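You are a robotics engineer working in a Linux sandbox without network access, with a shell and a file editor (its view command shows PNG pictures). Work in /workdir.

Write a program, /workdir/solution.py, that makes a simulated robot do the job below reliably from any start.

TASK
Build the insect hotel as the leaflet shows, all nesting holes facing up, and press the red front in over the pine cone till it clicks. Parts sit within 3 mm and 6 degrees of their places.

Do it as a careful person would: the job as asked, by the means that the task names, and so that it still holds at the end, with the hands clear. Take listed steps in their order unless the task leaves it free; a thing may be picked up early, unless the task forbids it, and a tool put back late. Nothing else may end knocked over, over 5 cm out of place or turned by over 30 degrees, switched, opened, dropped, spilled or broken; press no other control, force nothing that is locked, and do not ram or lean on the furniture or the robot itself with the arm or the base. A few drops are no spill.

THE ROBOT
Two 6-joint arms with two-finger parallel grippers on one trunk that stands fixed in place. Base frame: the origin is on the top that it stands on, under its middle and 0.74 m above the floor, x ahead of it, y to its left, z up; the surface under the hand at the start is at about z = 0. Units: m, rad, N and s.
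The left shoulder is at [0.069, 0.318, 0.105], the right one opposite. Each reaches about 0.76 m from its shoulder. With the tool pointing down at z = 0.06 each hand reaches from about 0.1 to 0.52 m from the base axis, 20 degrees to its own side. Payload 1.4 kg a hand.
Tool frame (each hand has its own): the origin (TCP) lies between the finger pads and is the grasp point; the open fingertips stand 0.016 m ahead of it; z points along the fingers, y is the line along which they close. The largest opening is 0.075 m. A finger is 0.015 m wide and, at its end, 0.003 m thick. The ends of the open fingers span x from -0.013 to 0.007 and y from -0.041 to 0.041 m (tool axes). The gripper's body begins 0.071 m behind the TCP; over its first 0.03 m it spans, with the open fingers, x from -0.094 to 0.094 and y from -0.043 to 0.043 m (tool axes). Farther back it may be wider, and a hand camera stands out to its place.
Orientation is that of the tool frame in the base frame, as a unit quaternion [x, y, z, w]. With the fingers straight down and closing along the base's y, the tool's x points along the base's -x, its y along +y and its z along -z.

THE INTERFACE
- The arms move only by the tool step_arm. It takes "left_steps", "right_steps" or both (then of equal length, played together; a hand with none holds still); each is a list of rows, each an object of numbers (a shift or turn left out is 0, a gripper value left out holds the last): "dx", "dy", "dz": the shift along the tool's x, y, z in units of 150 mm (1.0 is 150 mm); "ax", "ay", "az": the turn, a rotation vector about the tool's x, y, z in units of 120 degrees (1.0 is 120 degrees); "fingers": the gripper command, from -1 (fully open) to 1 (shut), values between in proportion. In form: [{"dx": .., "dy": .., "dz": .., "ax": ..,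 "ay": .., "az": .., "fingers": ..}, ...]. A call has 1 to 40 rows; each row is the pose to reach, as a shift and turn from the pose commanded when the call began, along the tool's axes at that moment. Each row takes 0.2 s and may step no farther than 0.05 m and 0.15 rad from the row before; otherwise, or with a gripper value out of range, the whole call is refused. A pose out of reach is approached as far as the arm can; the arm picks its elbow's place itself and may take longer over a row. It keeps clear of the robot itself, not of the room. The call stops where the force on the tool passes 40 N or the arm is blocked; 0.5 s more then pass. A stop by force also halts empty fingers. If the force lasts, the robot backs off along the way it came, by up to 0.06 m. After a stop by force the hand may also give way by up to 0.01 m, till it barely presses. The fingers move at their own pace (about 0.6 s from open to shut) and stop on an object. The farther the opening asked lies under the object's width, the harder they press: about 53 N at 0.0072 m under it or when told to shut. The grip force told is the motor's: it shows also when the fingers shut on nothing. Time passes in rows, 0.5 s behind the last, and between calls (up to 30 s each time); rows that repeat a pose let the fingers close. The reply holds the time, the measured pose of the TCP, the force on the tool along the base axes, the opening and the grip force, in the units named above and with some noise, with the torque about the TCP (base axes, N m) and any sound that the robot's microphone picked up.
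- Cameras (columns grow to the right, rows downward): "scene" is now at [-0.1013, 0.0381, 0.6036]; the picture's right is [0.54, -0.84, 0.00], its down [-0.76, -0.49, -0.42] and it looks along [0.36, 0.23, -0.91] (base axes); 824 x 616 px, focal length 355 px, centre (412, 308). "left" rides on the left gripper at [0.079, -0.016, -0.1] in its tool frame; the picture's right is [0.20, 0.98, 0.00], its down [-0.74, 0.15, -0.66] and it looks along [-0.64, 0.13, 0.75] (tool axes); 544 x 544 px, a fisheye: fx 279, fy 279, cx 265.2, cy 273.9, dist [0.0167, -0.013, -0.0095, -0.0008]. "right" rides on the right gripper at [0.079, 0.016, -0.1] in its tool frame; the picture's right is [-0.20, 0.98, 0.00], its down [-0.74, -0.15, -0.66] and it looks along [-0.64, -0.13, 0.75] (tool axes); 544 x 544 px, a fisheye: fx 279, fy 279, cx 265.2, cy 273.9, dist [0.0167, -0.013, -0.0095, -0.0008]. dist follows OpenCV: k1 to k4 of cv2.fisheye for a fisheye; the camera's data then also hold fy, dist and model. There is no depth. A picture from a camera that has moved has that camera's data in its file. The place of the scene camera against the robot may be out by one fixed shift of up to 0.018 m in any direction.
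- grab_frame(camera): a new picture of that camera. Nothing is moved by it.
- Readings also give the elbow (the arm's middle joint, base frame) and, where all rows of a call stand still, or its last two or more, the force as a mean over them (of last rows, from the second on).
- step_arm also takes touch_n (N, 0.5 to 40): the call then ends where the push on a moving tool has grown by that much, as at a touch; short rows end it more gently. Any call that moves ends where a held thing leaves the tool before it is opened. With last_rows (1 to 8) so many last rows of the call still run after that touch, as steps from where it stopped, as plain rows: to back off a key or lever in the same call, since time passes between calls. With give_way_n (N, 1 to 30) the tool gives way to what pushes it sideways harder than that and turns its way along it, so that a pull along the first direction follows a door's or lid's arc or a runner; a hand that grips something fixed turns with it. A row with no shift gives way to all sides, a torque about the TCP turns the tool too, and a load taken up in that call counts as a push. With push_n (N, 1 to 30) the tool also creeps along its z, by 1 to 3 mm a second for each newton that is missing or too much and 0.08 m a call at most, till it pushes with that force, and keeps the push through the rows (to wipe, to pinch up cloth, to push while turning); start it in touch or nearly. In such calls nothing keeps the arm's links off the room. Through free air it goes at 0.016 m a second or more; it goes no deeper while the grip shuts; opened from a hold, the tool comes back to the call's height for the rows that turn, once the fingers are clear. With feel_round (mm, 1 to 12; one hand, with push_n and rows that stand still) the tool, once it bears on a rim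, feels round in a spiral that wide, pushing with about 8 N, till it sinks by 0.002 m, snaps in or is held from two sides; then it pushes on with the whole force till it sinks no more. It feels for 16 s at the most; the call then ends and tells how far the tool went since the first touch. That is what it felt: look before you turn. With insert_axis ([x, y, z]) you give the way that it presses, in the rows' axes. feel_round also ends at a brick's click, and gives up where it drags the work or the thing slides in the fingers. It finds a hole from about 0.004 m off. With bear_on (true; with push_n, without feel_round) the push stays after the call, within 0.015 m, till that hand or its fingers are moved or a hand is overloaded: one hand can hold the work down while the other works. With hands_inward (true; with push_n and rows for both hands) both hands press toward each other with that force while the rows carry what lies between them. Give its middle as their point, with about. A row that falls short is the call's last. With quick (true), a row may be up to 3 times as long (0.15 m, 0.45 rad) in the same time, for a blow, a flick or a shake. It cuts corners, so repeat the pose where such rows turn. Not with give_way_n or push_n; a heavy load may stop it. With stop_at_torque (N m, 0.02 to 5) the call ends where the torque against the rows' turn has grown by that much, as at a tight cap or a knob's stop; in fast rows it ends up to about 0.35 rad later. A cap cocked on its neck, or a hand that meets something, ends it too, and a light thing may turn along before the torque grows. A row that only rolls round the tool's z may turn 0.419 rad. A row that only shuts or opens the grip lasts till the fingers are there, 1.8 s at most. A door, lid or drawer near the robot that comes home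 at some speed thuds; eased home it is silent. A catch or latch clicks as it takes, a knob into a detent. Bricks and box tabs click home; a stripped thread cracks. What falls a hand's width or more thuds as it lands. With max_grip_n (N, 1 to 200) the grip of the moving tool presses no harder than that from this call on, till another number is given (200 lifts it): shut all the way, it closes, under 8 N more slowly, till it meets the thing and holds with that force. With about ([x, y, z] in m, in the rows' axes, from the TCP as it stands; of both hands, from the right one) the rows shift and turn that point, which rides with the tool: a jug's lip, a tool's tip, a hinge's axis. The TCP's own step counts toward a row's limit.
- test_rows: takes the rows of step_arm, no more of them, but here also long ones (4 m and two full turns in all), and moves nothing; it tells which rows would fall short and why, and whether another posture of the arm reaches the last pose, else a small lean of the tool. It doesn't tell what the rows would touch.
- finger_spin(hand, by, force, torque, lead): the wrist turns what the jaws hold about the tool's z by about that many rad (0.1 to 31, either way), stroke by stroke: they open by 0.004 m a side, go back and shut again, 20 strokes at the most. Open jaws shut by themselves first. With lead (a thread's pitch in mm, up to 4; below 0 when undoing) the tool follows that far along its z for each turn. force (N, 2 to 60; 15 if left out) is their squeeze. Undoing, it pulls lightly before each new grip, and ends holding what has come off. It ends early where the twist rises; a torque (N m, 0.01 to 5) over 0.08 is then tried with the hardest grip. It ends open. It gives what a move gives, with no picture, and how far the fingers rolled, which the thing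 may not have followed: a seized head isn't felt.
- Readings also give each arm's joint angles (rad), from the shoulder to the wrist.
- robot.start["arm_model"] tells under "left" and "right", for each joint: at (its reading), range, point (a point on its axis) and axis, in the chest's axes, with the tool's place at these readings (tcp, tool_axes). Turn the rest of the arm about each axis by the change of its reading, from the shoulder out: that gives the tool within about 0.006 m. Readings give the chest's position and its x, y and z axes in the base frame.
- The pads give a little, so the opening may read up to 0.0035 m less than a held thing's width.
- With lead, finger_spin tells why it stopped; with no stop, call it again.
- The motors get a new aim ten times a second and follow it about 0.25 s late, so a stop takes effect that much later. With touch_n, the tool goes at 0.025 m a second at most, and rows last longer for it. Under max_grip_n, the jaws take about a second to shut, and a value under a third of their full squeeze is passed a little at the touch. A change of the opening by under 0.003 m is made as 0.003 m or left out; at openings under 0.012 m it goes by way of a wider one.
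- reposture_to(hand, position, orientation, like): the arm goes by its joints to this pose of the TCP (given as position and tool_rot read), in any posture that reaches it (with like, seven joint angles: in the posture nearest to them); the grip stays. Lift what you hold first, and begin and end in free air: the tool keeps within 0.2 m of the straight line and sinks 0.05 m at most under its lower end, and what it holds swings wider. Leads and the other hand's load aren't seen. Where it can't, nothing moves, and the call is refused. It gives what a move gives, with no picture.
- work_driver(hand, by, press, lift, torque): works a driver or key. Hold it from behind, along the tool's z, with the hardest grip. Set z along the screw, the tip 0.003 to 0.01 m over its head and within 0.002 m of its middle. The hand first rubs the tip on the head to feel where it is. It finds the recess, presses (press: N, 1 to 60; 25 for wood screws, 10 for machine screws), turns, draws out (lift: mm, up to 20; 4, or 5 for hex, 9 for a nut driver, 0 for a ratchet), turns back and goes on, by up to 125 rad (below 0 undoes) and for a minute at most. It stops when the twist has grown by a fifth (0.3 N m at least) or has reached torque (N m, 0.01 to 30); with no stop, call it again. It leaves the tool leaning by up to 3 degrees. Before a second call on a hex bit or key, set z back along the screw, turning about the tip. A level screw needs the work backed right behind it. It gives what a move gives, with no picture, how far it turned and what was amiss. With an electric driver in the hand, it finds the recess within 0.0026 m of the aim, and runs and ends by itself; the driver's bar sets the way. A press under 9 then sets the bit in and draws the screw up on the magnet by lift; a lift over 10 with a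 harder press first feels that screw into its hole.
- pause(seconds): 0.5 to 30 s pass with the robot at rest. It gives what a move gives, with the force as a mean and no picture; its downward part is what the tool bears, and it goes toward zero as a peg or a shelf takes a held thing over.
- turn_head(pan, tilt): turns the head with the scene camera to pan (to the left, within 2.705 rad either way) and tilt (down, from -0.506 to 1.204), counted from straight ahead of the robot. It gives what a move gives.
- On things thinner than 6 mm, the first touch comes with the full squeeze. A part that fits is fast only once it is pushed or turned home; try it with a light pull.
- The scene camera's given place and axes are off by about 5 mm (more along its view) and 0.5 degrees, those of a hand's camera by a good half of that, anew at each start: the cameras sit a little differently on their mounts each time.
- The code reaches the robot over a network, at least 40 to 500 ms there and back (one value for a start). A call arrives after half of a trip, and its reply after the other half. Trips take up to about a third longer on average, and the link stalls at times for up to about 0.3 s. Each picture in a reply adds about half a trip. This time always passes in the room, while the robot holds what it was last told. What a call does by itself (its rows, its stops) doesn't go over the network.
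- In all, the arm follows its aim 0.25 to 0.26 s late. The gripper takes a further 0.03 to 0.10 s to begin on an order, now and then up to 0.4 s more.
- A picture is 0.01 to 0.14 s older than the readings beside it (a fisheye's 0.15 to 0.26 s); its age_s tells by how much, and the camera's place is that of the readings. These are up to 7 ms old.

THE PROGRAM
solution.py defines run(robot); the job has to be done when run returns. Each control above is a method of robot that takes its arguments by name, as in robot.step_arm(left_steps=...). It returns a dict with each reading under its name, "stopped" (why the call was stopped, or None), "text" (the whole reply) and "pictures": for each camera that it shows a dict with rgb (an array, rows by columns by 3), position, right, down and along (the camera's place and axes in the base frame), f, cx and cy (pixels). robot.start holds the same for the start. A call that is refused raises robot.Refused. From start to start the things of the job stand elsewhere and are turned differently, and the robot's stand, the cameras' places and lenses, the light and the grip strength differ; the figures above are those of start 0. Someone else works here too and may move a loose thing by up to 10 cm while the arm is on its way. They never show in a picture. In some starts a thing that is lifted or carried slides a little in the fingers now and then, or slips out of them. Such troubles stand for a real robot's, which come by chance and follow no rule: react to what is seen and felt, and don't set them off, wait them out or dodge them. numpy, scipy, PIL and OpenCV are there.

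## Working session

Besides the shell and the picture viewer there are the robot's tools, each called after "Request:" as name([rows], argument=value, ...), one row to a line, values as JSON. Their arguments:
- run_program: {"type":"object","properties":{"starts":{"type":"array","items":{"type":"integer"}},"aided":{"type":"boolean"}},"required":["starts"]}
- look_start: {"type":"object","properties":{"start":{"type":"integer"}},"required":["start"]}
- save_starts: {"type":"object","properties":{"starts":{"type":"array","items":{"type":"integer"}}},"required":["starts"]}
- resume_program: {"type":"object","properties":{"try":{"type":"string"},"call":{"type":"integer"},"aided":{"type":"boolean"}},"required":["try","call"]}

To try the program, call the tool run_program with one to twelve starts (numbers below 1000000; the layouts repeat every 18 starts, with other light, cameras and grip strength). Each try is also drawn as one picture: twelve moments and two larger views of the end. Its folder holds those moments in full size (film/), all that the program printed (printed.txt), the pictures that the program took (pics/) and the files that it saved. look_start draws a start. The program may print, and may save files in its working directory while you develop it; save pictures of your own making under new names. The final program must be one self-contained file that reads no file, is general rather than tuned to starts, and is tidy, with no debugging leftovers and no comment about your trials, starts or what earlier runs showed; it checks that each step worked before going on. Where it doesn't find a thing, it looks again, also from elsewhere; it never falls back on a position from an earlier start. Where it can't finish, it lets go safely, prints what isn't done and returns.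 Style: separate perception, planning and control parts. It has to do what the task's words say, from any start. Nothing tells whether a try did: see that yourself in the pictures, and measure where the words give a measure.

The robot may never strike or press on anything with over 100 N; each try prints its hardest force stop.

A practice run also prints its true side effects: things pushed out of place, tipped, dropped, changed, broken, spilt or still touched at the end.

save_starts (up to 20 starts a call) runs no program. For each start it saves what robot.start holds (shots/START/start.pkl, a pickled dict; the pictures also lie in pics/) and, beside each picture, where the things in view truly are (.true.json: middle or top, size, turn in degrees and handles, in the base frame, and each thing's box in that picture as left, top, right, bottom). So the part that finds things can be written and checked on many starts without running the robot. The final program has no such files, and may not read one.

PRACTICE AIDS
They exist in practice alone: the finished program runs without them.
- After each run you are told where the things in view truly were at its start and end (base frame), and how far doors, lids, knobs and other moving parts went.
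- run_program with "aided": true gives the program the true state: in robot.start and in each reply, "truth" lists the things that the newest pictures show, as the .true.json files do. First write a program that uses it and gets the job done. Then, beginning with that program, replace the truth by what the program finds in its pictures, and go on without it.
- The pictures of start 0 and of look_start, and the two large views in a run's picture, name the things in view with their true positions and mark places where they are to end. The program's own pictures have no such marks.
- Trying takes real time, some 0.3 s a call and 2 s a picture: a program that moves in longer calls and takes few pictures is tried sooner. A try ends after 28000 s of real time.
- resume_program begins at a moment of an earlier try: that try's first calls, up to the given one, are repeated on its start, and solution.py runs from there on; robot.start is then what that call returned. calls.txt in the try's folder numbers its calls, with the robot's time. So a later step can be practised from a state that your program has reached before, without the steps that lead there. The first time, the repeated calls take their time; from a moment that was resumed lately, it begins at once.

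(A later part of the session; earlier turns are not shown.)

```bash
cd /workdir && cat src/b_kit.py
```

```text
# =============================================================================
# The shapes of the gripper and of the kit, in millimetres
# =============================================================================

SIDES = (1, -1)
FULL_OPENING = 75 * MM
PINCH = shift(-1 * MM, 0, 8 * MM)
FINGERTIPS = MM * np.array([(7.5, 0, 16), (-8, 0, 16)])


def finger_solids(opening, sections):
    """Both fingers from their cross-sections: (z, front x, back x, inner y, outer y)."""
    half = opening / 2 / MM
    return [Solid(MM * np.array([(x, side * (half + y), z) for z, front, back, inner, outer in pair
                                 for x in (front, back) for y in (inner, outer)]))
            for side in SIDES for pair in zip(sections, sections[1:])]


FINGER_LOOKS = [(12.5, 7.5, -8, 0, 1.9), (-13.8, 7.5, -27.9, 0.1, 6.4), (-48.5, 7.5, -54, 1.7, 20.6)]
FINGER_BULK = [(16, 7.5, -8, 0, 2.5), (-12, 7.5, -36, 0, 6.5), (-56, 7.5, -92, 0, 24)]
FINGER_RAIL = Shape([box((-100, 10), (-70, 70), (-90, -54))], spacing=1)
PALM = box((-97, 7), (-43, 43), (-100, -56))
CAMERA_BOX = Solid(MM * np.array([(x, y, z) for x, z in ((77, -100), (93, -84), (108, -98), (92, -115))
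                                  for y in (-38, 38)]))
CAMERA_BRACKET = box((-15, 92), (-20, 20), (-125, -105))
ARM_LINKS = [(joint, Shape([box(*sizes)], spacing=1)) for joint, sizes in (
    (1, ((-60, 35), (-48, 48), (-105, 35))), (2, ((-32, 32), (-45, 45), (-264, 35))),
    (3, ((-285, -150), (-56, 56), (-100, 35))), (3, ((-275, 35), (-42, 42), (-45, 35))),
    (4, ((-45, 105), (-38, 38), (-38, 74))))]
CAMERA_MAST = Shape([CAMERA_BOX, CAMERA_BRACKET], spacing=1)


@functools.lru_cache(maxsize=None)
def gripper_shape(opening):
    """What of the gripper stands in the way of its own camera."""
    return Shape(finger_solids(opening, FINGER_BULK) + [box((-100, 10), (-70, 70), (-200, -54))], spacing=1)


MAT_TOP, FLOOR, RIM, APEX, GABLE_BASE = 12, 20, 72, 158.1, 67
ROOF_WALL, DOVETAIL = 14.2, 74.2


def along_roof(side, from_apex, inward):
    """A point of the hotel's left (1) or right (-1) roof wall."""
    return APEX - (from_apex + inward) / 2 ** 0.5, side * (from_apex - inward) / 2 ** 0.5


def hotel_shape():
    """The frame. Its origin lies on the table under the middle of its box, x points to the gable."""
    walls, length, inner_apex = (FLOOR, RIM), (APEX - GABLE_BASE) * 2 ** 0.5, APEX - ROOF_WALL * 2 ** 0.5
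    solids = [prism([(-67, -91), (-67, 91), (67, 91), (67, -91), (APEX, 0)], MAT_TOP, FLOOR),
              prism([(126, inner_apex - 126), (126, 126 - inner_apex), (inner_apex, 0)], 13, 66),
              prism([(APEX, 0), (APEX + 6.4, 6.4), (APEX + 6.4, -6.4), (APEX + 12.8, 0)], MAT_TOP, 91.5)]
    for side in SIDES:
        solids += [box((59 * side, 67 * side), (-91, 91), walls), box((-59, 59), (83 * side, 91 * side), walls),
                   prism([(67, 40 * side), (67, (inner_apex - 67) * side), (inner_apex - 40, 40 * side)], 13, 66)]
        for half in SIDES:
            solids += [box((55 * side, 66 * side), (5 * half, 90 * half), walls),
                       box((5 * half, 66 * half), (79 * side, 90 * side), walls)]
        for outline in ([(7, 7), (ROOF_WALL, ROOF_WALL), (length - ROOF_WALL, ROOF_WALL), (length - 7, 7)],
                        [(0, 0), (7, 7), (DOVETAIL - 13.5, 7), (DOVETAIL - 10, 0)],
                        [(length, 0), (length - 7, 7), (DOVETAIL + 13.5, 7), (DOVETAIL + 10, 0)]):
            solids.append(prism([along_roof(side, *point) for point in outline], *walls))
    return Shape(solids)


def tray_shape():
    """The mat with the hotel's jig, the tube rack and the stands for the boards, in the jig's axes."""
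    solids = [box((-84, 195), (-400, 400), (0, MAT_TOP)), box((-78.5, -68.5), (-79, 79), (MAT_TOP, 24))]
    solids += [box(xs, (149, 371), (MAT_TOP, 19)) for xs in ((-71, -63), (-37, -3), (23, 31))]
    solids += [box((-70, 30), ys, (MAT_TOP, 19)) for ys in ((149, 157), (183, 217), (243, 277), (303, 337), (363, 371))]
    for side in SIDES:
        solids.append(box((-64, 15), (92.5 * side, 102.5 * side), (MAT_TOP, 24)))
        solids += [box(xs, (y + 5.3 * side, y + 15.3 * side), (MAT_TOP, 23))
                   for xs in ((53, 72), (138, 157)) for y in (-165, -225, -290, -355)]
    return Shape(solids, spacing=5 * MM)


HOTEL, TRAY = hotel_shape(), tray_shape()
HOTEL_IN_JIG = Shape(HOTEL.solids + TRAY.solids, spacing=4 * MM)
HOTEL_BULK = Shape([prism(HOTEL.solids[0].corners[::2, :2] / MM, 0, RIM)], spacing=1)
HOTEL_COLOUR, KEY_COLOUR, SCALES_COLOUR, ANY_PART = (29, 47, 0.22), (12, 50, 0.2), (-5, 30, 0.18), (-16, 170, 0.2)
TABLE_TOP = box((-400, 290), (-660, 620), (-1, 1))
BACKDROP = [box((244 + 0.42 * height, 600), (-700, 700), (0, height + 20)) for height in range(0, 330, 20)]

UPRIGHT, ON_ITS_SIDE, ON_ITS_FACE, UPSIDE_DOWN = np.eye(4), turn(1, np.pi / 2), turn(0, np.pi / 2), turn(0, np.pi)


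class Kind:
    """A sort of part. In its own axes z is up as it sits in the hotel.

    `colour` is a range of hue (degrees) and the least saturation, `turns` the number of its
    symmetries about z, `rests` the ways it can lie, the likely ones first. Each of its `grips` is a closing axis,
    the width across it, the point to pinch, a cost and the number of turns of the hand; the tool may
    come from any side. It is carried with a light `squeeze`, so that it isn't flung if it slips.
    `clarity` is the share of its outline that a picture should confirm.
    """

    def __init__(self, name, shape, colour, turns, rests, grips, weight=0.3, squeeze=10, clarity=0.65, scaly=False,
                 first_pitch=0, marks=None, marked_face=(0, 0, 1), lookalikes=(UPRIGHT, UPSIDE_DOWN)):
        self.name, self.shape, self.colour, self.rests, self.squeeze = name, shape, colour, rests, squeeze
        self.weight, self.clarity, self.round = weight, clarity, turns > 2
        self.symmetries = turn(2, np.arange(turns) * 2 * np.pi / turns)
        self.bottom, self.top = shape.corners[:, 2].min(), shape.corners[:, 2].max()
        points = np.random.default_rng(0).uniform(shape.corners.min(axis=0), shape.corners.max(axis=0), (4000, 3))
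        points = points[shape.distance(points) < -2.2 * MM]
        self.inside = points[spread_out(points, 0, 30)]
        self.scaly, self.marks = scaly, marks and [MM * np.array(points) for points in marks]
        self.marked_face, self.lookalikes = marked_face, np.array(lookalikes)
        pitches = np.arange(first_pitch, 360, 10) * DEG
        closing = {0: turn(2, np.pi / 2), 1: np.eye(4), 2: turn(0, np.pi / 2)}
        grasps = [(make_pose(MM * np.array(point)) @ closing[axis] @ turn(2, yaw) @ turn(1, np.pi - pitch) @ inverse(PINCH),
                   width * MM, cost)
                  for axis, width, point, cost, yaws in grips
                  for yaw in np.arange(yaws) * 2 * np.pi / yaws for pitch in pitches]
        points = np.vstack([shape.points, points[:800]])
        grasps = [grasp for grasp in grasps if self._fits_the_hand(points, *grasp[:2])]
        self.grasps, self.widths, self.grasp_costs = (np.array(column) for column in zip(*grasps))
        behind_the_pads = [(20 * MM * side, 0, -5 * MM) for side in SIDES]
        self.at_thin_edge = (self.widths < 9 * MM) & (shape.distance(apply(self.grasps, behind_the_pads)) > 0).all(axis=1)

    def period(self, rest):
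        """The turn about the vertical after which the part, resting so, has the same outline."""
        return 2 * np.pi / len(self.symmetries) if abs(rest[2, 2]) > 0.5 else np.pi * (1 if len(self.shape.solids) == 1 else 2)

    def mismatch(self, poses, reference):
        """Roughly how far the part's outline in these poses lies from that in the reference pose."""
        distance, angle = gap(poses, reference)
        return distance + self.shape.radius * angle

    def _fits_the_hand(self, points, grasp, width):
        points = apply(inverse(grasp), points)
        off_axis = (grasp @ PINCH)[0, 3]
        if self.round and off_axis > MM and grasp[0, 2] > -0.6:
            return False
        return (min(solid.distance(points).min() for solid in (PALM, CAMERA_BOX)) > 8 * MM
                and gripper_shape(round(width + 2 * MM, 3)).distance(points).min() > 0)


def block_shape(xs, ys, holes):
    return Shape([box((-xs / 2, xs / 2), (-ys / 2, ys / 2), (-34, 34))], holes)


def divider_kind(name, length, notch):
    """A divider with its notch in the upper (1) or the lower (-1) half."""
    solids = [box((-length / 2, length / 2), (-4.7, 4.7), (-26 * notch, 0))]
    solids += [box((5 * side, length / 2 * side), (-4.7, 4.7), (0, 26 * notch)) for side in SIDES]
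    grips = [(1, 9.4, (x, 0, 10), abs(x) / 60, 1) for x in ((-20, 20, -42, 42) if notch > 0 else (0, -55, 55))]
    grips += [(2, 52, (x * side, 7, 0), x / 20, 2) for x in (20, length / 2 - 14) for side in SIDES]
    return Kind(name, Shape(solids), (24, 48, 0.17), 2, [UPRIGHT, ON_ITS_FACE, ON_ITS_SIDE], grips, squeeze=14)


def front_shape():
    slots = [(-20, -40, 40), (-9, 13, 34.8), (-9, -34.8, -13), (16.8, -10.8, 10.8)]
    return Shape([prism([(-29, -70), (-29, 70), (41, 0)], -2, 2), prism([(-21, -51), (-21, 51), (30, 0)], -4.7, 0),
                  turned_body([(8, 2), (8, 18)], sides=16)] + [box((x - 1.8, x + 1.8), ys, (0, 2.05)) for x, *ys in slots])


def board_shape():
    return Shape([box((-72.5, 72.5), (-4.3, 4.3), (-39.5, 39.5)),
                  prism([(-9.75, -4.3), (9.75, -4.3), (-13.25, -11.3), (13.25, -11.3)], -31.5, 20)])


BLOCK_HOLES = [(x * side, -5.5 * side, 34, radius) for side in SIDES
               for x, radius in ((-17, 2.6), (-4, 3.6), (8, 2.1), (18, 1.7))]
BRICK_HOLES = [(11.6 * (i - 1.5), 11.6 * (j - 2.5), 34, 2.75) for i in range(4) for j in range(6)]

TUBE = Kind("bamboo tube", Shape([turned_body([(11.8, -34), (11.8, 34)])], [(0, 0, 34, 6.8)]),
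            (39, 64, 0.27), 24, [UPRIGHT, ON_ITS_SIDE],
            [(1, 24, (0, 0, 28), 0, 1)] + [(1, 24, (x, 0, 23 * end), x * x / 60, 2) for x in (4, 7) for end in SIDES]
            + [(2, 68, (2, 0, 0), 2, 2)], squeeze=8,
            marks=[[(radius * np.cos(a), radius * np.sin(a), 34) for a in np.arange(12) * 30 * DEG] for radius in (2, 9)])
BLOCK = Kind("drilled block", block_shape(49, 24, BLOCK_HOLES), (21, 36, 0.27), 2, [UPRIGHT, ON_ITS_SIDE, ON_ITS_FACE],
             [(0, 49, (0, 0, 28), 0, 1), (1, 24, (0, 0, 28), 0, 1)] + [(0, 49, (0, 4, z), 0.3, 2) for z in (22, -22)]
             + [(1, 24, (12 * side, 0, z), 0.4, 1) for side in SIDES for z in (22, -18)] + [(2, 68, (0, 4, 0), 1, 2)],
             marks=[[hole[:3] for hole in BLOCK_HOLES if hole[3] > 2.5], [(x, 0, 34) for x in (-21, -11, 11, 21)]])
BRICK = Kind("nesting brick", block_shape(49, 73, BRICK_HOLES), (10, 23, 0.3), 2, [UPRIGHT, ON_ITS_SIDE, ON_ITS_FACE],
             [(0, 49, (0, 0, 27), 0, 1), (0, 49, (0, 0, 14), 0.3, 1), (2, 68, (0, 0, 0), 1, 2)]
             + [(0, 49, (0, 16 * side, 16), 0.4, 1) for side in SIDES],
             marks=[[hole[:3] for hole in BRICK_HOLES], [(11.6 * i, 11.6 * j, 34) for i in range(-1, 2) for j in range(-2, 3)]],
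             lookalikes=turn(0, np.arange(4) * np.pi / 2), weight=3.2, squeeze=30)
BUNDLE = Kind("reed bundle", Shape([turned_body([(23.5, -34), (23.5, 34)])]), (35, 58, 0.25), 24,
              [UPRIGHT, ON_ITS_SIDE], [(1, 47.5, (0, 0, 27), 0, 1), (1, 47.5, (0, 0, -15), 0.3, 1)], clarity=0.43)
CONE = Kind("pine cone",
            Shape([turned_body([(10, -20.5), (19.3, -14), (21, -4), (18.3, 6), (13.3, 15), (7.7, 20.5)], sides=16)]),
            (10, 38, 0.18), 24, [UPRIGHT, turn(1, 73 * DEG), turn(1, 113 * DEG)], [(1, 41, (0, 0, 0), 0, 1)],
            scaly=True, first_pitch=5)
SHORT_DIVIDER, LONG_DIVIDER = divider_kind("short divider", 117, 1), divider_kind("long divider", 165, -1)
FRONT = Kind("red front", front_shape(), (-16, 9, 0.4), 1, [UPRIGHT], [(1, 16, (0, 0, 15), 0, 12)])
BOARD = Kind("roof board", board_shape(), (80, 170, 0.2), 1,
             [UPRIGHT, ON_ITS_FACE, inverse(ON_ITS_FACE), ON_ITS_SIDE, inverse(ON_ITS_SIDE), UPSIDE_DOWN],
             [(1, 8.6, (x, 0, z), abs(x) / 80, 2) for x, z in ((0, 34), (-35, 28), (35, 28))]
             + [(1, 8.6, (x * side, 0, z), 4, 2) for x, z in ((65, 0), (35, -32)) for side in SIDES]
             + [(0, 26.5, (0, -16, -3), 1, 2), (2, 51.5, (0, -14, -5.75), 1, 2)], squeeze=14, clarity=0.45,
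             marks=[[(x, -4.3, 27) for x in (-6, -2, 2, 6)], [(5 * side, -11.3, z) for side in SIDES for z in (-8, 2, 12)]],
             marked_face=(0, -1, 0), lookalikes=(UPRIGHT, turn(2, np.pi), turn(1, np.pi), UPSIDE_DOWN))
KINDS = [FRONT, BOARD, BRICK, LONG_DIVIDER, SHORT_DIVIDER, BUNDLE, TUBE, BLOCK, CONE]


class Seat:
    """A part's place in the hotel and the way into it.

    The fits are tighter than the arm is exact, so each way in leads a corner of the part (`lead`,
    in the part's axes) into the opening and then slides it along walls or neighbours, against which
    the soft arm gives way. A step of `way` is that corner's shift in x and y, its height over the
    rim, and the part's lean toward x and y and its turn, in degrees. The part ends `depth` under
    the rim; where the fingers find no room it may be let go up to `drop` higher. It may be off by
    `slack` as long as it lacks the neighbours that will push it into place. `hand` is the tool's
    orientation where only one lets the fingers in.
    """

    def __init__(self, kind, x, y, way, lead=None, yaw=0, depth=RIM - FLOOR, drop=0, slack=4.5, hand=None):
        self.kind, self.depth, self.drop, self.slack, self.hand = kind, depth * MM, drop * MM, slack * MM, hand
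        self.lead = make_pose(MM * np.array(lead)) if lead else shift(z=kind.bottom)
        self.pose = level_pose(x * MM, y * MM, (RIM - depth) * MM - self.lead[2, 3], yaw * DEG)
        self.way = np.array([self.step(*step) for step in way])
        self.above = shift(z=20 * MM) @ self.way[0]
        self.home = self.step(way[-1][0] / 2, way[-1][1] / 2, -depth)

    def step(self, x, y, height, lean_x=0, lean_y=0, yaw=0):
        change = [x * MM, y * MM, height * MM + self.depth, -lean_y * DEG, lean_x * DEG, yaw * DEG]
        return self.pose @ nudged(self.lead, change) @ inverse(self.lead)


def divider_seat(kind, length, yaw):
    """One end, turned so that an edge leads, slides along the wall into its groove. Then the other end seeks its own."""
    way = [(9, -4, 4, -7, 0, 10), (9, -4, -5, -7, 0, 10), (-2, -4, -5, -7, 0, 10), (-2, 7, -5, -7, 0, 10),
           (-7, 2, -5, -7, 0, 6), (-7, -3, -5, -6), (-6, 0, -5, 1), (-6, 0, -5, 1, 0, 3.5), (-6, 0, -5, 1, 0, -3.5),
           (-5, 0, -7, 1), (-3, 3 if yaw else -3, -16)]
    return Seat(kind, 0, 0, way, (-length / 2, 0, -26), yaw)


def corner_tube_seat(far, left):
    way = [(-3 * far, -19 * left, 5), (-3 * far, -19 * left, -12), (2 * far, -14 * left, -12),
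           (3 * far, 4 * left, -14)]
    return Seat(TUBE, -29.85 + 12.55 * far, 41.85 + 24.75 * left, way, drop=20)


def block_seat(place):
    """Each block but the first comes in along the one before it, with its lower edge against it."""
    aside, lean = (-5, 3) if place else (5, 0)
    way = [(4, 5, 4, -11, lean), (4, aside, 4, -11, lean), (4, aside, -5, -11, lean), (-7, aside, -5, -11, lean),
           (-5, aside, -15, 0, lean), (-2, -4, -15)]
    return Seat(BLOCK, -29.85, -66.6 + 24.5 * place, way, (-24.5, 0, -34), drop=20)


def board_seat(side):
    """The board finds the roof wall and the ridge post, then its key slides over into the groove."""
    eave = -side
    way = [(4 * eave, 6, 3.5), (-5 * eave, -5, 3.5), (-4 * eave, -4, -3, 8 * eave), (9 * eave, -5, -3, 8 * eave),
           (6 * eave, -5, -8), (0, -3, -16)]
    return Seat(BOARD, *along_roof(side, DOVETAIL, -4.5), way, (13 * eave, -11, -31.5), -90 + 45 * side)


SEATS = [
    divider_seat(SHORT_DIVIDER, 117, 0),
    divider_seat(LONG_DIVIDER, 165, 90),
    *[corner_tube_seat(far, left) for left in SIDES for far in SIDES],
    Seat(TUBE, -42.4, 41.85, [(12.5, 0, 5), (12.5, 0, -12), (-4, 0, -14)], drop=20),
    Seat(TUBE, -17.3, 41.85, [(13, 0, 5), (-5, 0, 5), (-4, 0, -14)], drop=20),
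    *[block_seat(place) for place in range(3)],
    Seat(BRICK, 29.85, 41.85,
         [(4, -4, 4, -12, 9), (4, -4, -6, -12, 9), (-8, 4, -6, -12, 9), (-5, 8, -6, -12, 9), (-7, 7, -8, -3, 2), (-4, 4, -16)],
         (-24.5, 36.5, -34), drop=20),
    Seat(BUNDLE, 29.85, -29.4, [(6, -5, 4, -15), (6, -5, -8, -15), (-4, -5, -8, -15), (-5, -5, -16), (0, 5, -16)],
         (-23.5, 0, -34), drop=20),
    Seat(TUBE, 17.3, -66.6, [(3, -6, 5), (3, 3, 5), (3, 3, -12), (-4, -4, -14)], drop=20),
    Seat(TUBE, 42.4, -66.6, [(6, -6, 5), (-5, 5, 5), (-5, 5, -12), (0, -4, -14)], drop=20),
    Seat(CONE, 96, 0, [(0, 0, 5), (0, 0, -14)], drop=13, slack=3.5, hand=turn(1, 155 * DEG)),
    Seat(FRONT, 96.3, 0, [(-5, 0, 4, 10), (-5, 0, -4, 10), (6, 4, -4, 10), (7, -4, -4, 10), (7, 0, -4, 8),
                          (7, 0, -4, 2, 0, 1.5), (7, 0, -4, -1, 0, -1.5), (4, 0, -5)], (41, 0, -2), depth=3.3),
    board_seat(1),
    board_seat(-1),
]
```

```bash
cd /workdir && cat src/d2_planner.py src/e_control.py
```

```text
def way_up(tools):
    """The direction nearest to straight up in which open fingers come off what lies between them."""
    closing = tools[..., :3, 1]
    return unit([0, 0, 1] - closing * closing[..., 2:])


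def hovering(tools, corners):
    """The tool poses, drawn back along their way up till the fingertips are clear of a part with these corners."""
    up = way_up(tools)[..., None, :]
    height = np.sum(corners * up, axis=-1).max(axis=-1) - np.sum(apply(tools, FINGERTIPS) * up, axis=-1).min(axis=-1)
    drawn = tools.copy()
    drawn[..., :3, 3] += up[..., 0, :] * (height[..., None] + 12 * MM)
    return drawn


SCOOPS = np.array([np.eye(4)] + [shift(0, 12 * MM * side, 10 * MM) @ turn(0, -25 * DEG * side)
                                 @ shift(0, -40 * MM * side, -16 * MM) for side in SIDES])


def lower_finger(tools):
    """The side (1 or -1) of the finger that is right under the other one, or 0."""
    return -(tools[..., 2, 1] / 0.9).astype(int)


def scooping(tools):
    """The tool poses for grasps that may be level, at the edge of a board that lies on its key.

    There the hand slants and opens fully, so that its lower finger goes under the edge and tips the board up.
    """
    return tools @ SCOOPS[lower_finger(tools)]


class Leg:
    """One carry: the arm takes the thing with `grasp` (the tool in the thing's axes), opened to `opening`.

    It brings it to the pose `station` on the table, or else into its seat; either turned by `symmetry`.
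    """

    def __init__(self, thing, arm, grasp, width, opening, station, symmetry):
        self.thing, self.arm, self.grasp, self.width, self.opening = thing, arm, grasp, width, opening
        self.station, self.symmetry = station, symmetry


class Planner:
    """Chooses part, arm and grasp, by way of stations on the table where no one grasp does it all.

    Its cost tables have the axes arm, pose, symmetry and grasp.
    """

    CLEARANCES, RELEASE, ELBOW_ROOM, REGRASP = (18 * MM, 8 * MM), 6 * MM, 0.16, 2.5

    def __init__(self, scene, arms, obstacles, kind):
        self.scene, self.arms, self.obstacles, self.kind = scene, arms, obstacles, kind

    def _costs(self, arm, poses, tools, openings, obstacles, seat=None):
        """What it costs the arm to hold the part in each pose with that tool pose, and to open the fingers there."""
        way = [tools, hovering(tools, apply(poses, self.kind.shape.corners))]
        if seat:
            way += [self.scene.hotel @ step @ inverse(poses[0]) @ tools for step in (seat.above, seat.way[-1])]
        postures = np.array([arm.model.angles(step, 2) for step in way])
        margin, ease = arm.kinematics.margin(postures).min(axis=0), leeway(arm, postures).min(axis=0)
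        frames = arm.model.frames(np.nan_to_num(postures[0]))
        drop = np.maximum(-headroom(frames, openings, obstacles), 0)
        if seat and seat.hand is not None:
            drop = np.where(gap(tools, self.scene.hotel @ seat.hand)[1] < 3 * DEG, 0.0, 1.0)
        crowding = np.clip((-headroom(frames, openings, obstacles, True) - drop) / (10 * MM), 0, 1)
        costs = np.maximum(1 - ease / 0.25, 0) ** 2 + np.maximum(0.04 - ease, 0) / 0.025 + 6 * (ease < 0)
        costs += drop / (15 * MM if seat else 0.6 * MM) + 0.5 * crowding
        costs += 1 + tools[:, 2, 2] + 3 * np.abs(tools[:, 2, 1])
        if seat and self.kind is FRONT:
            costs += np.linalg.norm(frames[:, 3:5, :2, 3] - tools[:, None, :2, 3], axis=2).sum(axis=1) / 0.1
        if seat and self.kind in (BOARD, BLOCK):
            costs += 1.5 * self.REGRASP * (tools[:, 2, 2] > -np.cos(36 * DEG))
        for setback in arm.setbacks:
            distance = np.linalg.norm(tools[:, :2, 3] - setback[:2, 3], axis=1)
            costs += 2 * np.exp(-(distance / 0.025) ** 2 - (gap(tools, setback)[1] / 0.35) ** 2)
        return np.where((margin > 0.04) & (ease > -0.12) & (drop <= (seat.drop if seat else 3 * MM)), costs, np.inf)

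    def _table(self, poses, clearance, without=None, seat=None):
        """The costs of all grasps of the part in these poses, with the fingers opened by so much."""
        kind = self.kind
        tools = poses[:, None, None] @ (kind.symmetries[:, None] @ kind.grasps)
        costs = np.full((len(self.arms), *tools.shape[:3]), np.inf)
        scoops = (lower_finger(tools) != 0) & kind.at_thin_edge & (without is not None)
        tools[scoops] = scooping(tools[scoops])
        for arm, table in zip(self.arms, costs):
            chosen = np.argwhere((tools[..., 2, 2] < -0.3) & (scoops | (np.abs(tools[..., 2, 1]) < (0.75 if without else 0.55))))
            chosen = chosen[arm.kinematics.margin(arm.kinematics.angles(tools[tuple(chosen.T)])) > -0.03]
            obstacles = self.obstacles(arm, without)
            for first in range(0, len(chosen), 1000):
                index = pose, _, grasp = tuple(chosen[first:first + 1000].T)
                openings = np.where(scoops[index], FULL_OPENING, np.minimum(kind.widths[grasp] + clearance, FULL_OPENING))
                table[index] = self._costs(arm, poses[pose], tools[index], openings, obstacles, seat)
        return costs

    def _stations(self, without=None):
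        """Poses in which the part can be put down on free and even ground."""
        kind, obstacles = self.kind, Obstacles(self.scene.bodies(without))
        places = apply(self.scene.jig, grid((-0.2, 0.2), (-0.545, 0.5), 0.015))
        places[:, 2] = self.scene.ground(places)
        reach = np.min([np.linalg.norm(places[:, :2] - arm.kinematics.base[:2], axis=1) for arm in self.arms], axis=0)
        places = places[(reach > 0.17) & (reach < 0.42) & (places[:, 2] < (MAT_TOP + 1) * MM)]
        stations = []
        for rest in kind.rests:
            turns = len(kind.symmetries) if rest is UPRIGHT else 1
            for yaw in np.arange(0, 360 / turns, 30) * DEG:
                pose = shift(z=-apply(rest, kind.shape.corners)[:, 2].min()) @ turn(2, yaw) @ rest
                footprint = places[:, None] + apply(pose, kind.inside) * 1.15
                free = places[(obstacles.height(footprint, 3).max(axis=1) < places[:, 2] + 2 * MM)
                              & (np.abs(self.scene.off_the_mat(footprint)).min(axis=1) > 10 * MM)
                              & (np.ptp(self.scene.ground(footprint), axis=1) == 0)]
                if len(free):
                    middle = np.linalg.norm(free - [0.2, 0, 0], axis=1).argmin()
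                    stations += [make_pose(place) @ pose for place in free[spread_out(free, middle, 40 if turns > 2 else 14)]]
        return np.reshape(stations, (-1, 4, 4))

    def _best_leg(self, things, targets, stations):
        """The cheapest leg and its cost, given the cost table of the places to go to: the seat, then the stations."""
        best, least = None, np.inf
        onward = targets.min(axis=(1, 2))[:, None, None] + self.kind.grasp_costs
        for thing, (narrow, clearance) in itertools.product(things, enumerate(self.CLEARANCES)):
            costs = self._table(thing.pose[None], clearance, thing) + onward + 0.7 * narrow + thing.troubles
            if costs.min() < least:
                least = costs.min()
                arm, _, symmetry, grasp = np.unravel_index(costs.argmin(), costs.shape)
                target, turned = np.unravel_index(targets[arm, ..., grasp].argmin(), targets.shape[1:3])
                symmetry, width = self.kind.symmetries[symmetry], self.kind.widths[grasp]
                best = Leg(thing, self.arms[arm], symmetry @ self.kind.grasps[grasp], width, min(width + clearance, FULL_OPENING),
                           stations[target - 1] if target else None, self.kind.symmetries[turned] @ inverse(symmetry))
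        return best, least

    def toward(self, seat, things):
        """The first leg of the best way to get one of these things into the seat, or None."""
        only = things[0] if len(things) == 1 else None
        targets = into_seat = self._table((self.scene.hotel @ seat.pose)[None], self.RELEASE, only, seat)
        leg, cost = self._best_leg(things, into_seat, None)
        if cost > self.REGRASP + 1:
            stations = self._stations()
            at_stations = self._table(stations, self.CLEARANCES[0])
            for _ in range(4):
                onward = at_stations + targets.min(axis=(1, 2))[:, None, None] + self.kind.grasp_costs
                targets = np.hstack([into_seat, at_stations + onward.min(axis=(0, 2, 3))[:, None, None] + self.REGRASP])
            leg, cost = self._best_leg(things, targets, stations)
        log("plan", self.kind.name, cost, into_seat.min(axis=(1, 2, 3)))  # dev
        return leg

    def aside(self, thing, place):
        """A leg that only takes this part well away from a place, or None."""
        stations = self._stations()
        stations = stations[np.linalg.norm(stations[:, :3, 3] - place, axis=1) > self.ELBOW_ROOM]
        costs = self._table(np.array([thing.pose, *stations]), self.CLEARANCES[0])
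        costs[:, 0] = np.inf
        costs[:, 1:] += self.REGRASP * (1 - stations[:, 2, 2, None, None])
        return self._best_leg([thing], costs, stations)[0]

    def refuge(self, arm):
        """A station at which the arm can put down what it holds, or None."""
        poses = (self._stations(arm.held)[:, None] @ self.kind.symmetries).reshape(-1, 4, 4)
        poses = poses[(poses @ inverse(arm.grip))[:, 2, 2] < -0.3]
        opening = min(arm.opening + self.CLEARANCES[0], FULL_OPENING)
        costs = self._costs(arm, poses, poses @ inverse(arm.grip), opening, self.obstacles(arm, arm.held))
        return poses[costs.argmin()] if np.isfinite(costs).any() else None


# =============================================================================
# Control
# =============================================================================

class Arm:
    """One arm: its readings, its moves and what it holds (`held`, at the pose `grip` in the tool's axes).

    `setbacks` are tool poses at which something went wrong for it.
    """

    STIFFNESS = np.array([80.0, 80.0, 80.0, 10.0, 10.0, 10.0])
    FRICTION = np.array([3.0, 4.5, 4.0, 4.0, 4.5, 4.0]) / 1000

    def __init__(self, robot, hand):
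        self.robot, self.hand, self.reply = robot, hand, robot.start
        self.kinematics = Kinematics(hand, robot.start)
        self.model = Calibration(self.kinematics, inverse(self.reading) @ View(self.picture()).pose)
        self.rest = np.array([1.3 if hand == "left" else -1.3, -0.1, 0, -0.15, 0, 0])
        self.aim, self.aim_is_known = self.angles, False
        self.trim, self.drag = np.zeros(6), np.zeros(6)
        self.held = self.grip = None
        self.span, self.sounds, self.setbacks = 0.0, "", []

    @property
    def reading(self):
        return make_pose(self.reply[self.hand + "_position"],
                         Rotation.from_quat(self.reply[self.hand + "_tool_rot"]).as_matrix())

    @property
    def angles(self):
        return self.kinematics.angles(self.reading)

    @property
    def tool(self):
        return self.model.tool(self.angles)

    @property
    def opening(self):
        return self.reply[self.hand + "_width"]

    def has_heard_a_click(self):
        return "snap" in self.sounds or "click" in self.sounds

    def has_lost_its_load(self):
        if self.reply["stopped"]:
            self.reply = self.robot.pause(seconds=1.0)
        return self.opening < self.span - 4.5 * MM

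    def picture(self):
        return self.robot.grab_frame(camera=self.hand)["pictures"][self.hand]

    def _play(self, postures, opening=None, **options):
        """Commands one posture a row. Tells whether the robot went through all of them."""
        postures = np.clip(postures, self.kinematics.limits[0] + 0.01, self.kinematics.limits[1] - 0.01)
        for first in range(0, len(postures), 40):
            part = postures[first:first + 40]
            changes = difference(inverse(self.kinematics.tool(self.aim)) @ self.kinematics.tool(part), np.eye(4))
            rows = [dict(zip(("dx", "dy", "dz", "ax", "ay", "az"), row))
                    for row in (changes / np.repeat([0.15, 120 * DEG], 3)).tolist()]
            if opening is not None:
                rows[0]["fingers"] = float(np.clip(1 - 2 * opening / FULL_OPENING, -1, 1))
            self.reply = self.robot.step_arm(**{self.hand + "_steps": rows}, **options)
            self.aim = part[-1]
            self.sounds += str(self.reply.get("heard") or "")
            trace_call(self, len(rows))  # dev
            if self.reply["stopped"] or any("out of reach" in key for key in self.reply):
                self.aim, self.aim_is_known, self.drag = self.angles, False, np.zeros(6)
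                return False
        return True

    def confirm_aim(self):
        """After a stop the commanded pose is only roughly known: sets it anew. For free air only."""
        if not self.aim_is_known:
            pose = self.kinematics.tool(self.aim)
            with contextlib.suppress(self.robot.Refused):
                self.reply = self.robot.reposture_to(
                    hand=self.hand, position=pose[:3, 3].tolist(), like=self.reply[self.hand + "_joint angles"],
                    orientation=Rotation.from_matrix(pose[:3, :3]).as_quat().tolist())
                self.aim_is_known = True

    def exertion(self, angles, point, force):
        """How far beyond these angles the soft joints must be commanded to exert the force at the point."""
        return self.kinematics.torques(angles, point, force) / self.STIFFNESS

    def _sag(self, angles):
        if not self.held:
            return np.zeros(6)
        return self.exertion(angles, (self.kinematics.tool(angles) @ self.grip)[:3, 3], [0, 0, self.held.kind.weight])

    def swing(self, postures, opening=None):
        """Goes from posture to posture, easing in and out at each; briskly if the hand is empty."""
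        self.trim, self.drag = np.zeros(6), np.zeros(6)
        rows = [self.aim]
        for posture in postures:
            start, end = rows[-1], posture + self._sag(posture)
            tools = self.kinematics.tool(np.linspace(start, end, 21))
            distance, angle = gap(tools[1:], tools[:-1])
            count = 2 + int(20 * np.pi / 2 * max(distance.max() / (0.024 if self.held else 0.045), angle.max() / 0.14))
            rows += [start + (end - start) * (1 - np.cos(np.pi * (row + 1) / count)) / 2 for row in range(count)]
        return self._play(np.array(rows[1:] + rows[-1:]), opening)

    def glide(self, tools, pace=3 * MM, opening=None):
        """Takes the tool slowly along straight lines through these true poses, by `pace` a row.

        Each joint is commanded ahead by as much as its friction holds it back.
        """
        postures = [self.aim - self.trim - self._sag(self.aim) - self.FRICTION * self.drag]
        for tool in tools:
            if self.kinematics.margin(self.model.angles(tool)) < -0.02:
                raise Mishap("a pose is out of reach")
            start = self.model.tool(postures[-1])
            distance, angle = gap(tool, start)
            count = 1 + int(max(distance, 0.08 * angle) / pace)
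            postures += list(self.model.angles(nudged(start, np.outer(np.arange(1, count + 1) / count, difference(tool, start)))))
        rows = []
        for before, posture in zip(postures, postures[1:]):
            self.drag = np.clip(self.drag + (posture - before) / 0.003, -1, 1)
            rows.append(posture + self.trim + self._sag(posture) + self.FRICTION * self.drag)
        return self._play(np.array(rows + rows[-1:]), opening)

    def settle(self, tool, point, tolerance=2 * MM):
        """Corrects the command until a point (in the tool's axes) is within tolerance of where this pose puts it."""
        wanted = self.model.angles(tool)
        for _ in range(3):
            if np.linalg.norm(apply(self.tool, point) - apply(tool, point)) < tolerance:
                return
            correction = np.clip(0.6 * (wanted - self.angles), -0.02, 0.02)
            self.trim = self.trim + correction
            self._play(np.array([self.aim + correction] * 2))

    def open(self, opening):
        self._play(np.array([self.aim] * 3), opening)

    def shut(self, squeeze=200):
        self._play(np.array([self.aim] * 4), 0.0, max_grip_n=squeeze)
        self.span = self.opening

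    def bear_down(self, angles, point, forces):
        """From these angles pushes the point (in the tool's axes) with each force in turn, without leaning the tool."""
        point = apply(self.kinematics.tool(angles), point)
        rows = [self.aim]
        for force in forces:
            end = angles + self.exertion(angles, point, force)
            rows += list(np.linspace(rows[-1], end, 2 + int(np.abs(end - rows[-1]).max() / 0.025))[1:])
        return self._play(np.array(rows[1:] + rows[-1:]))
```

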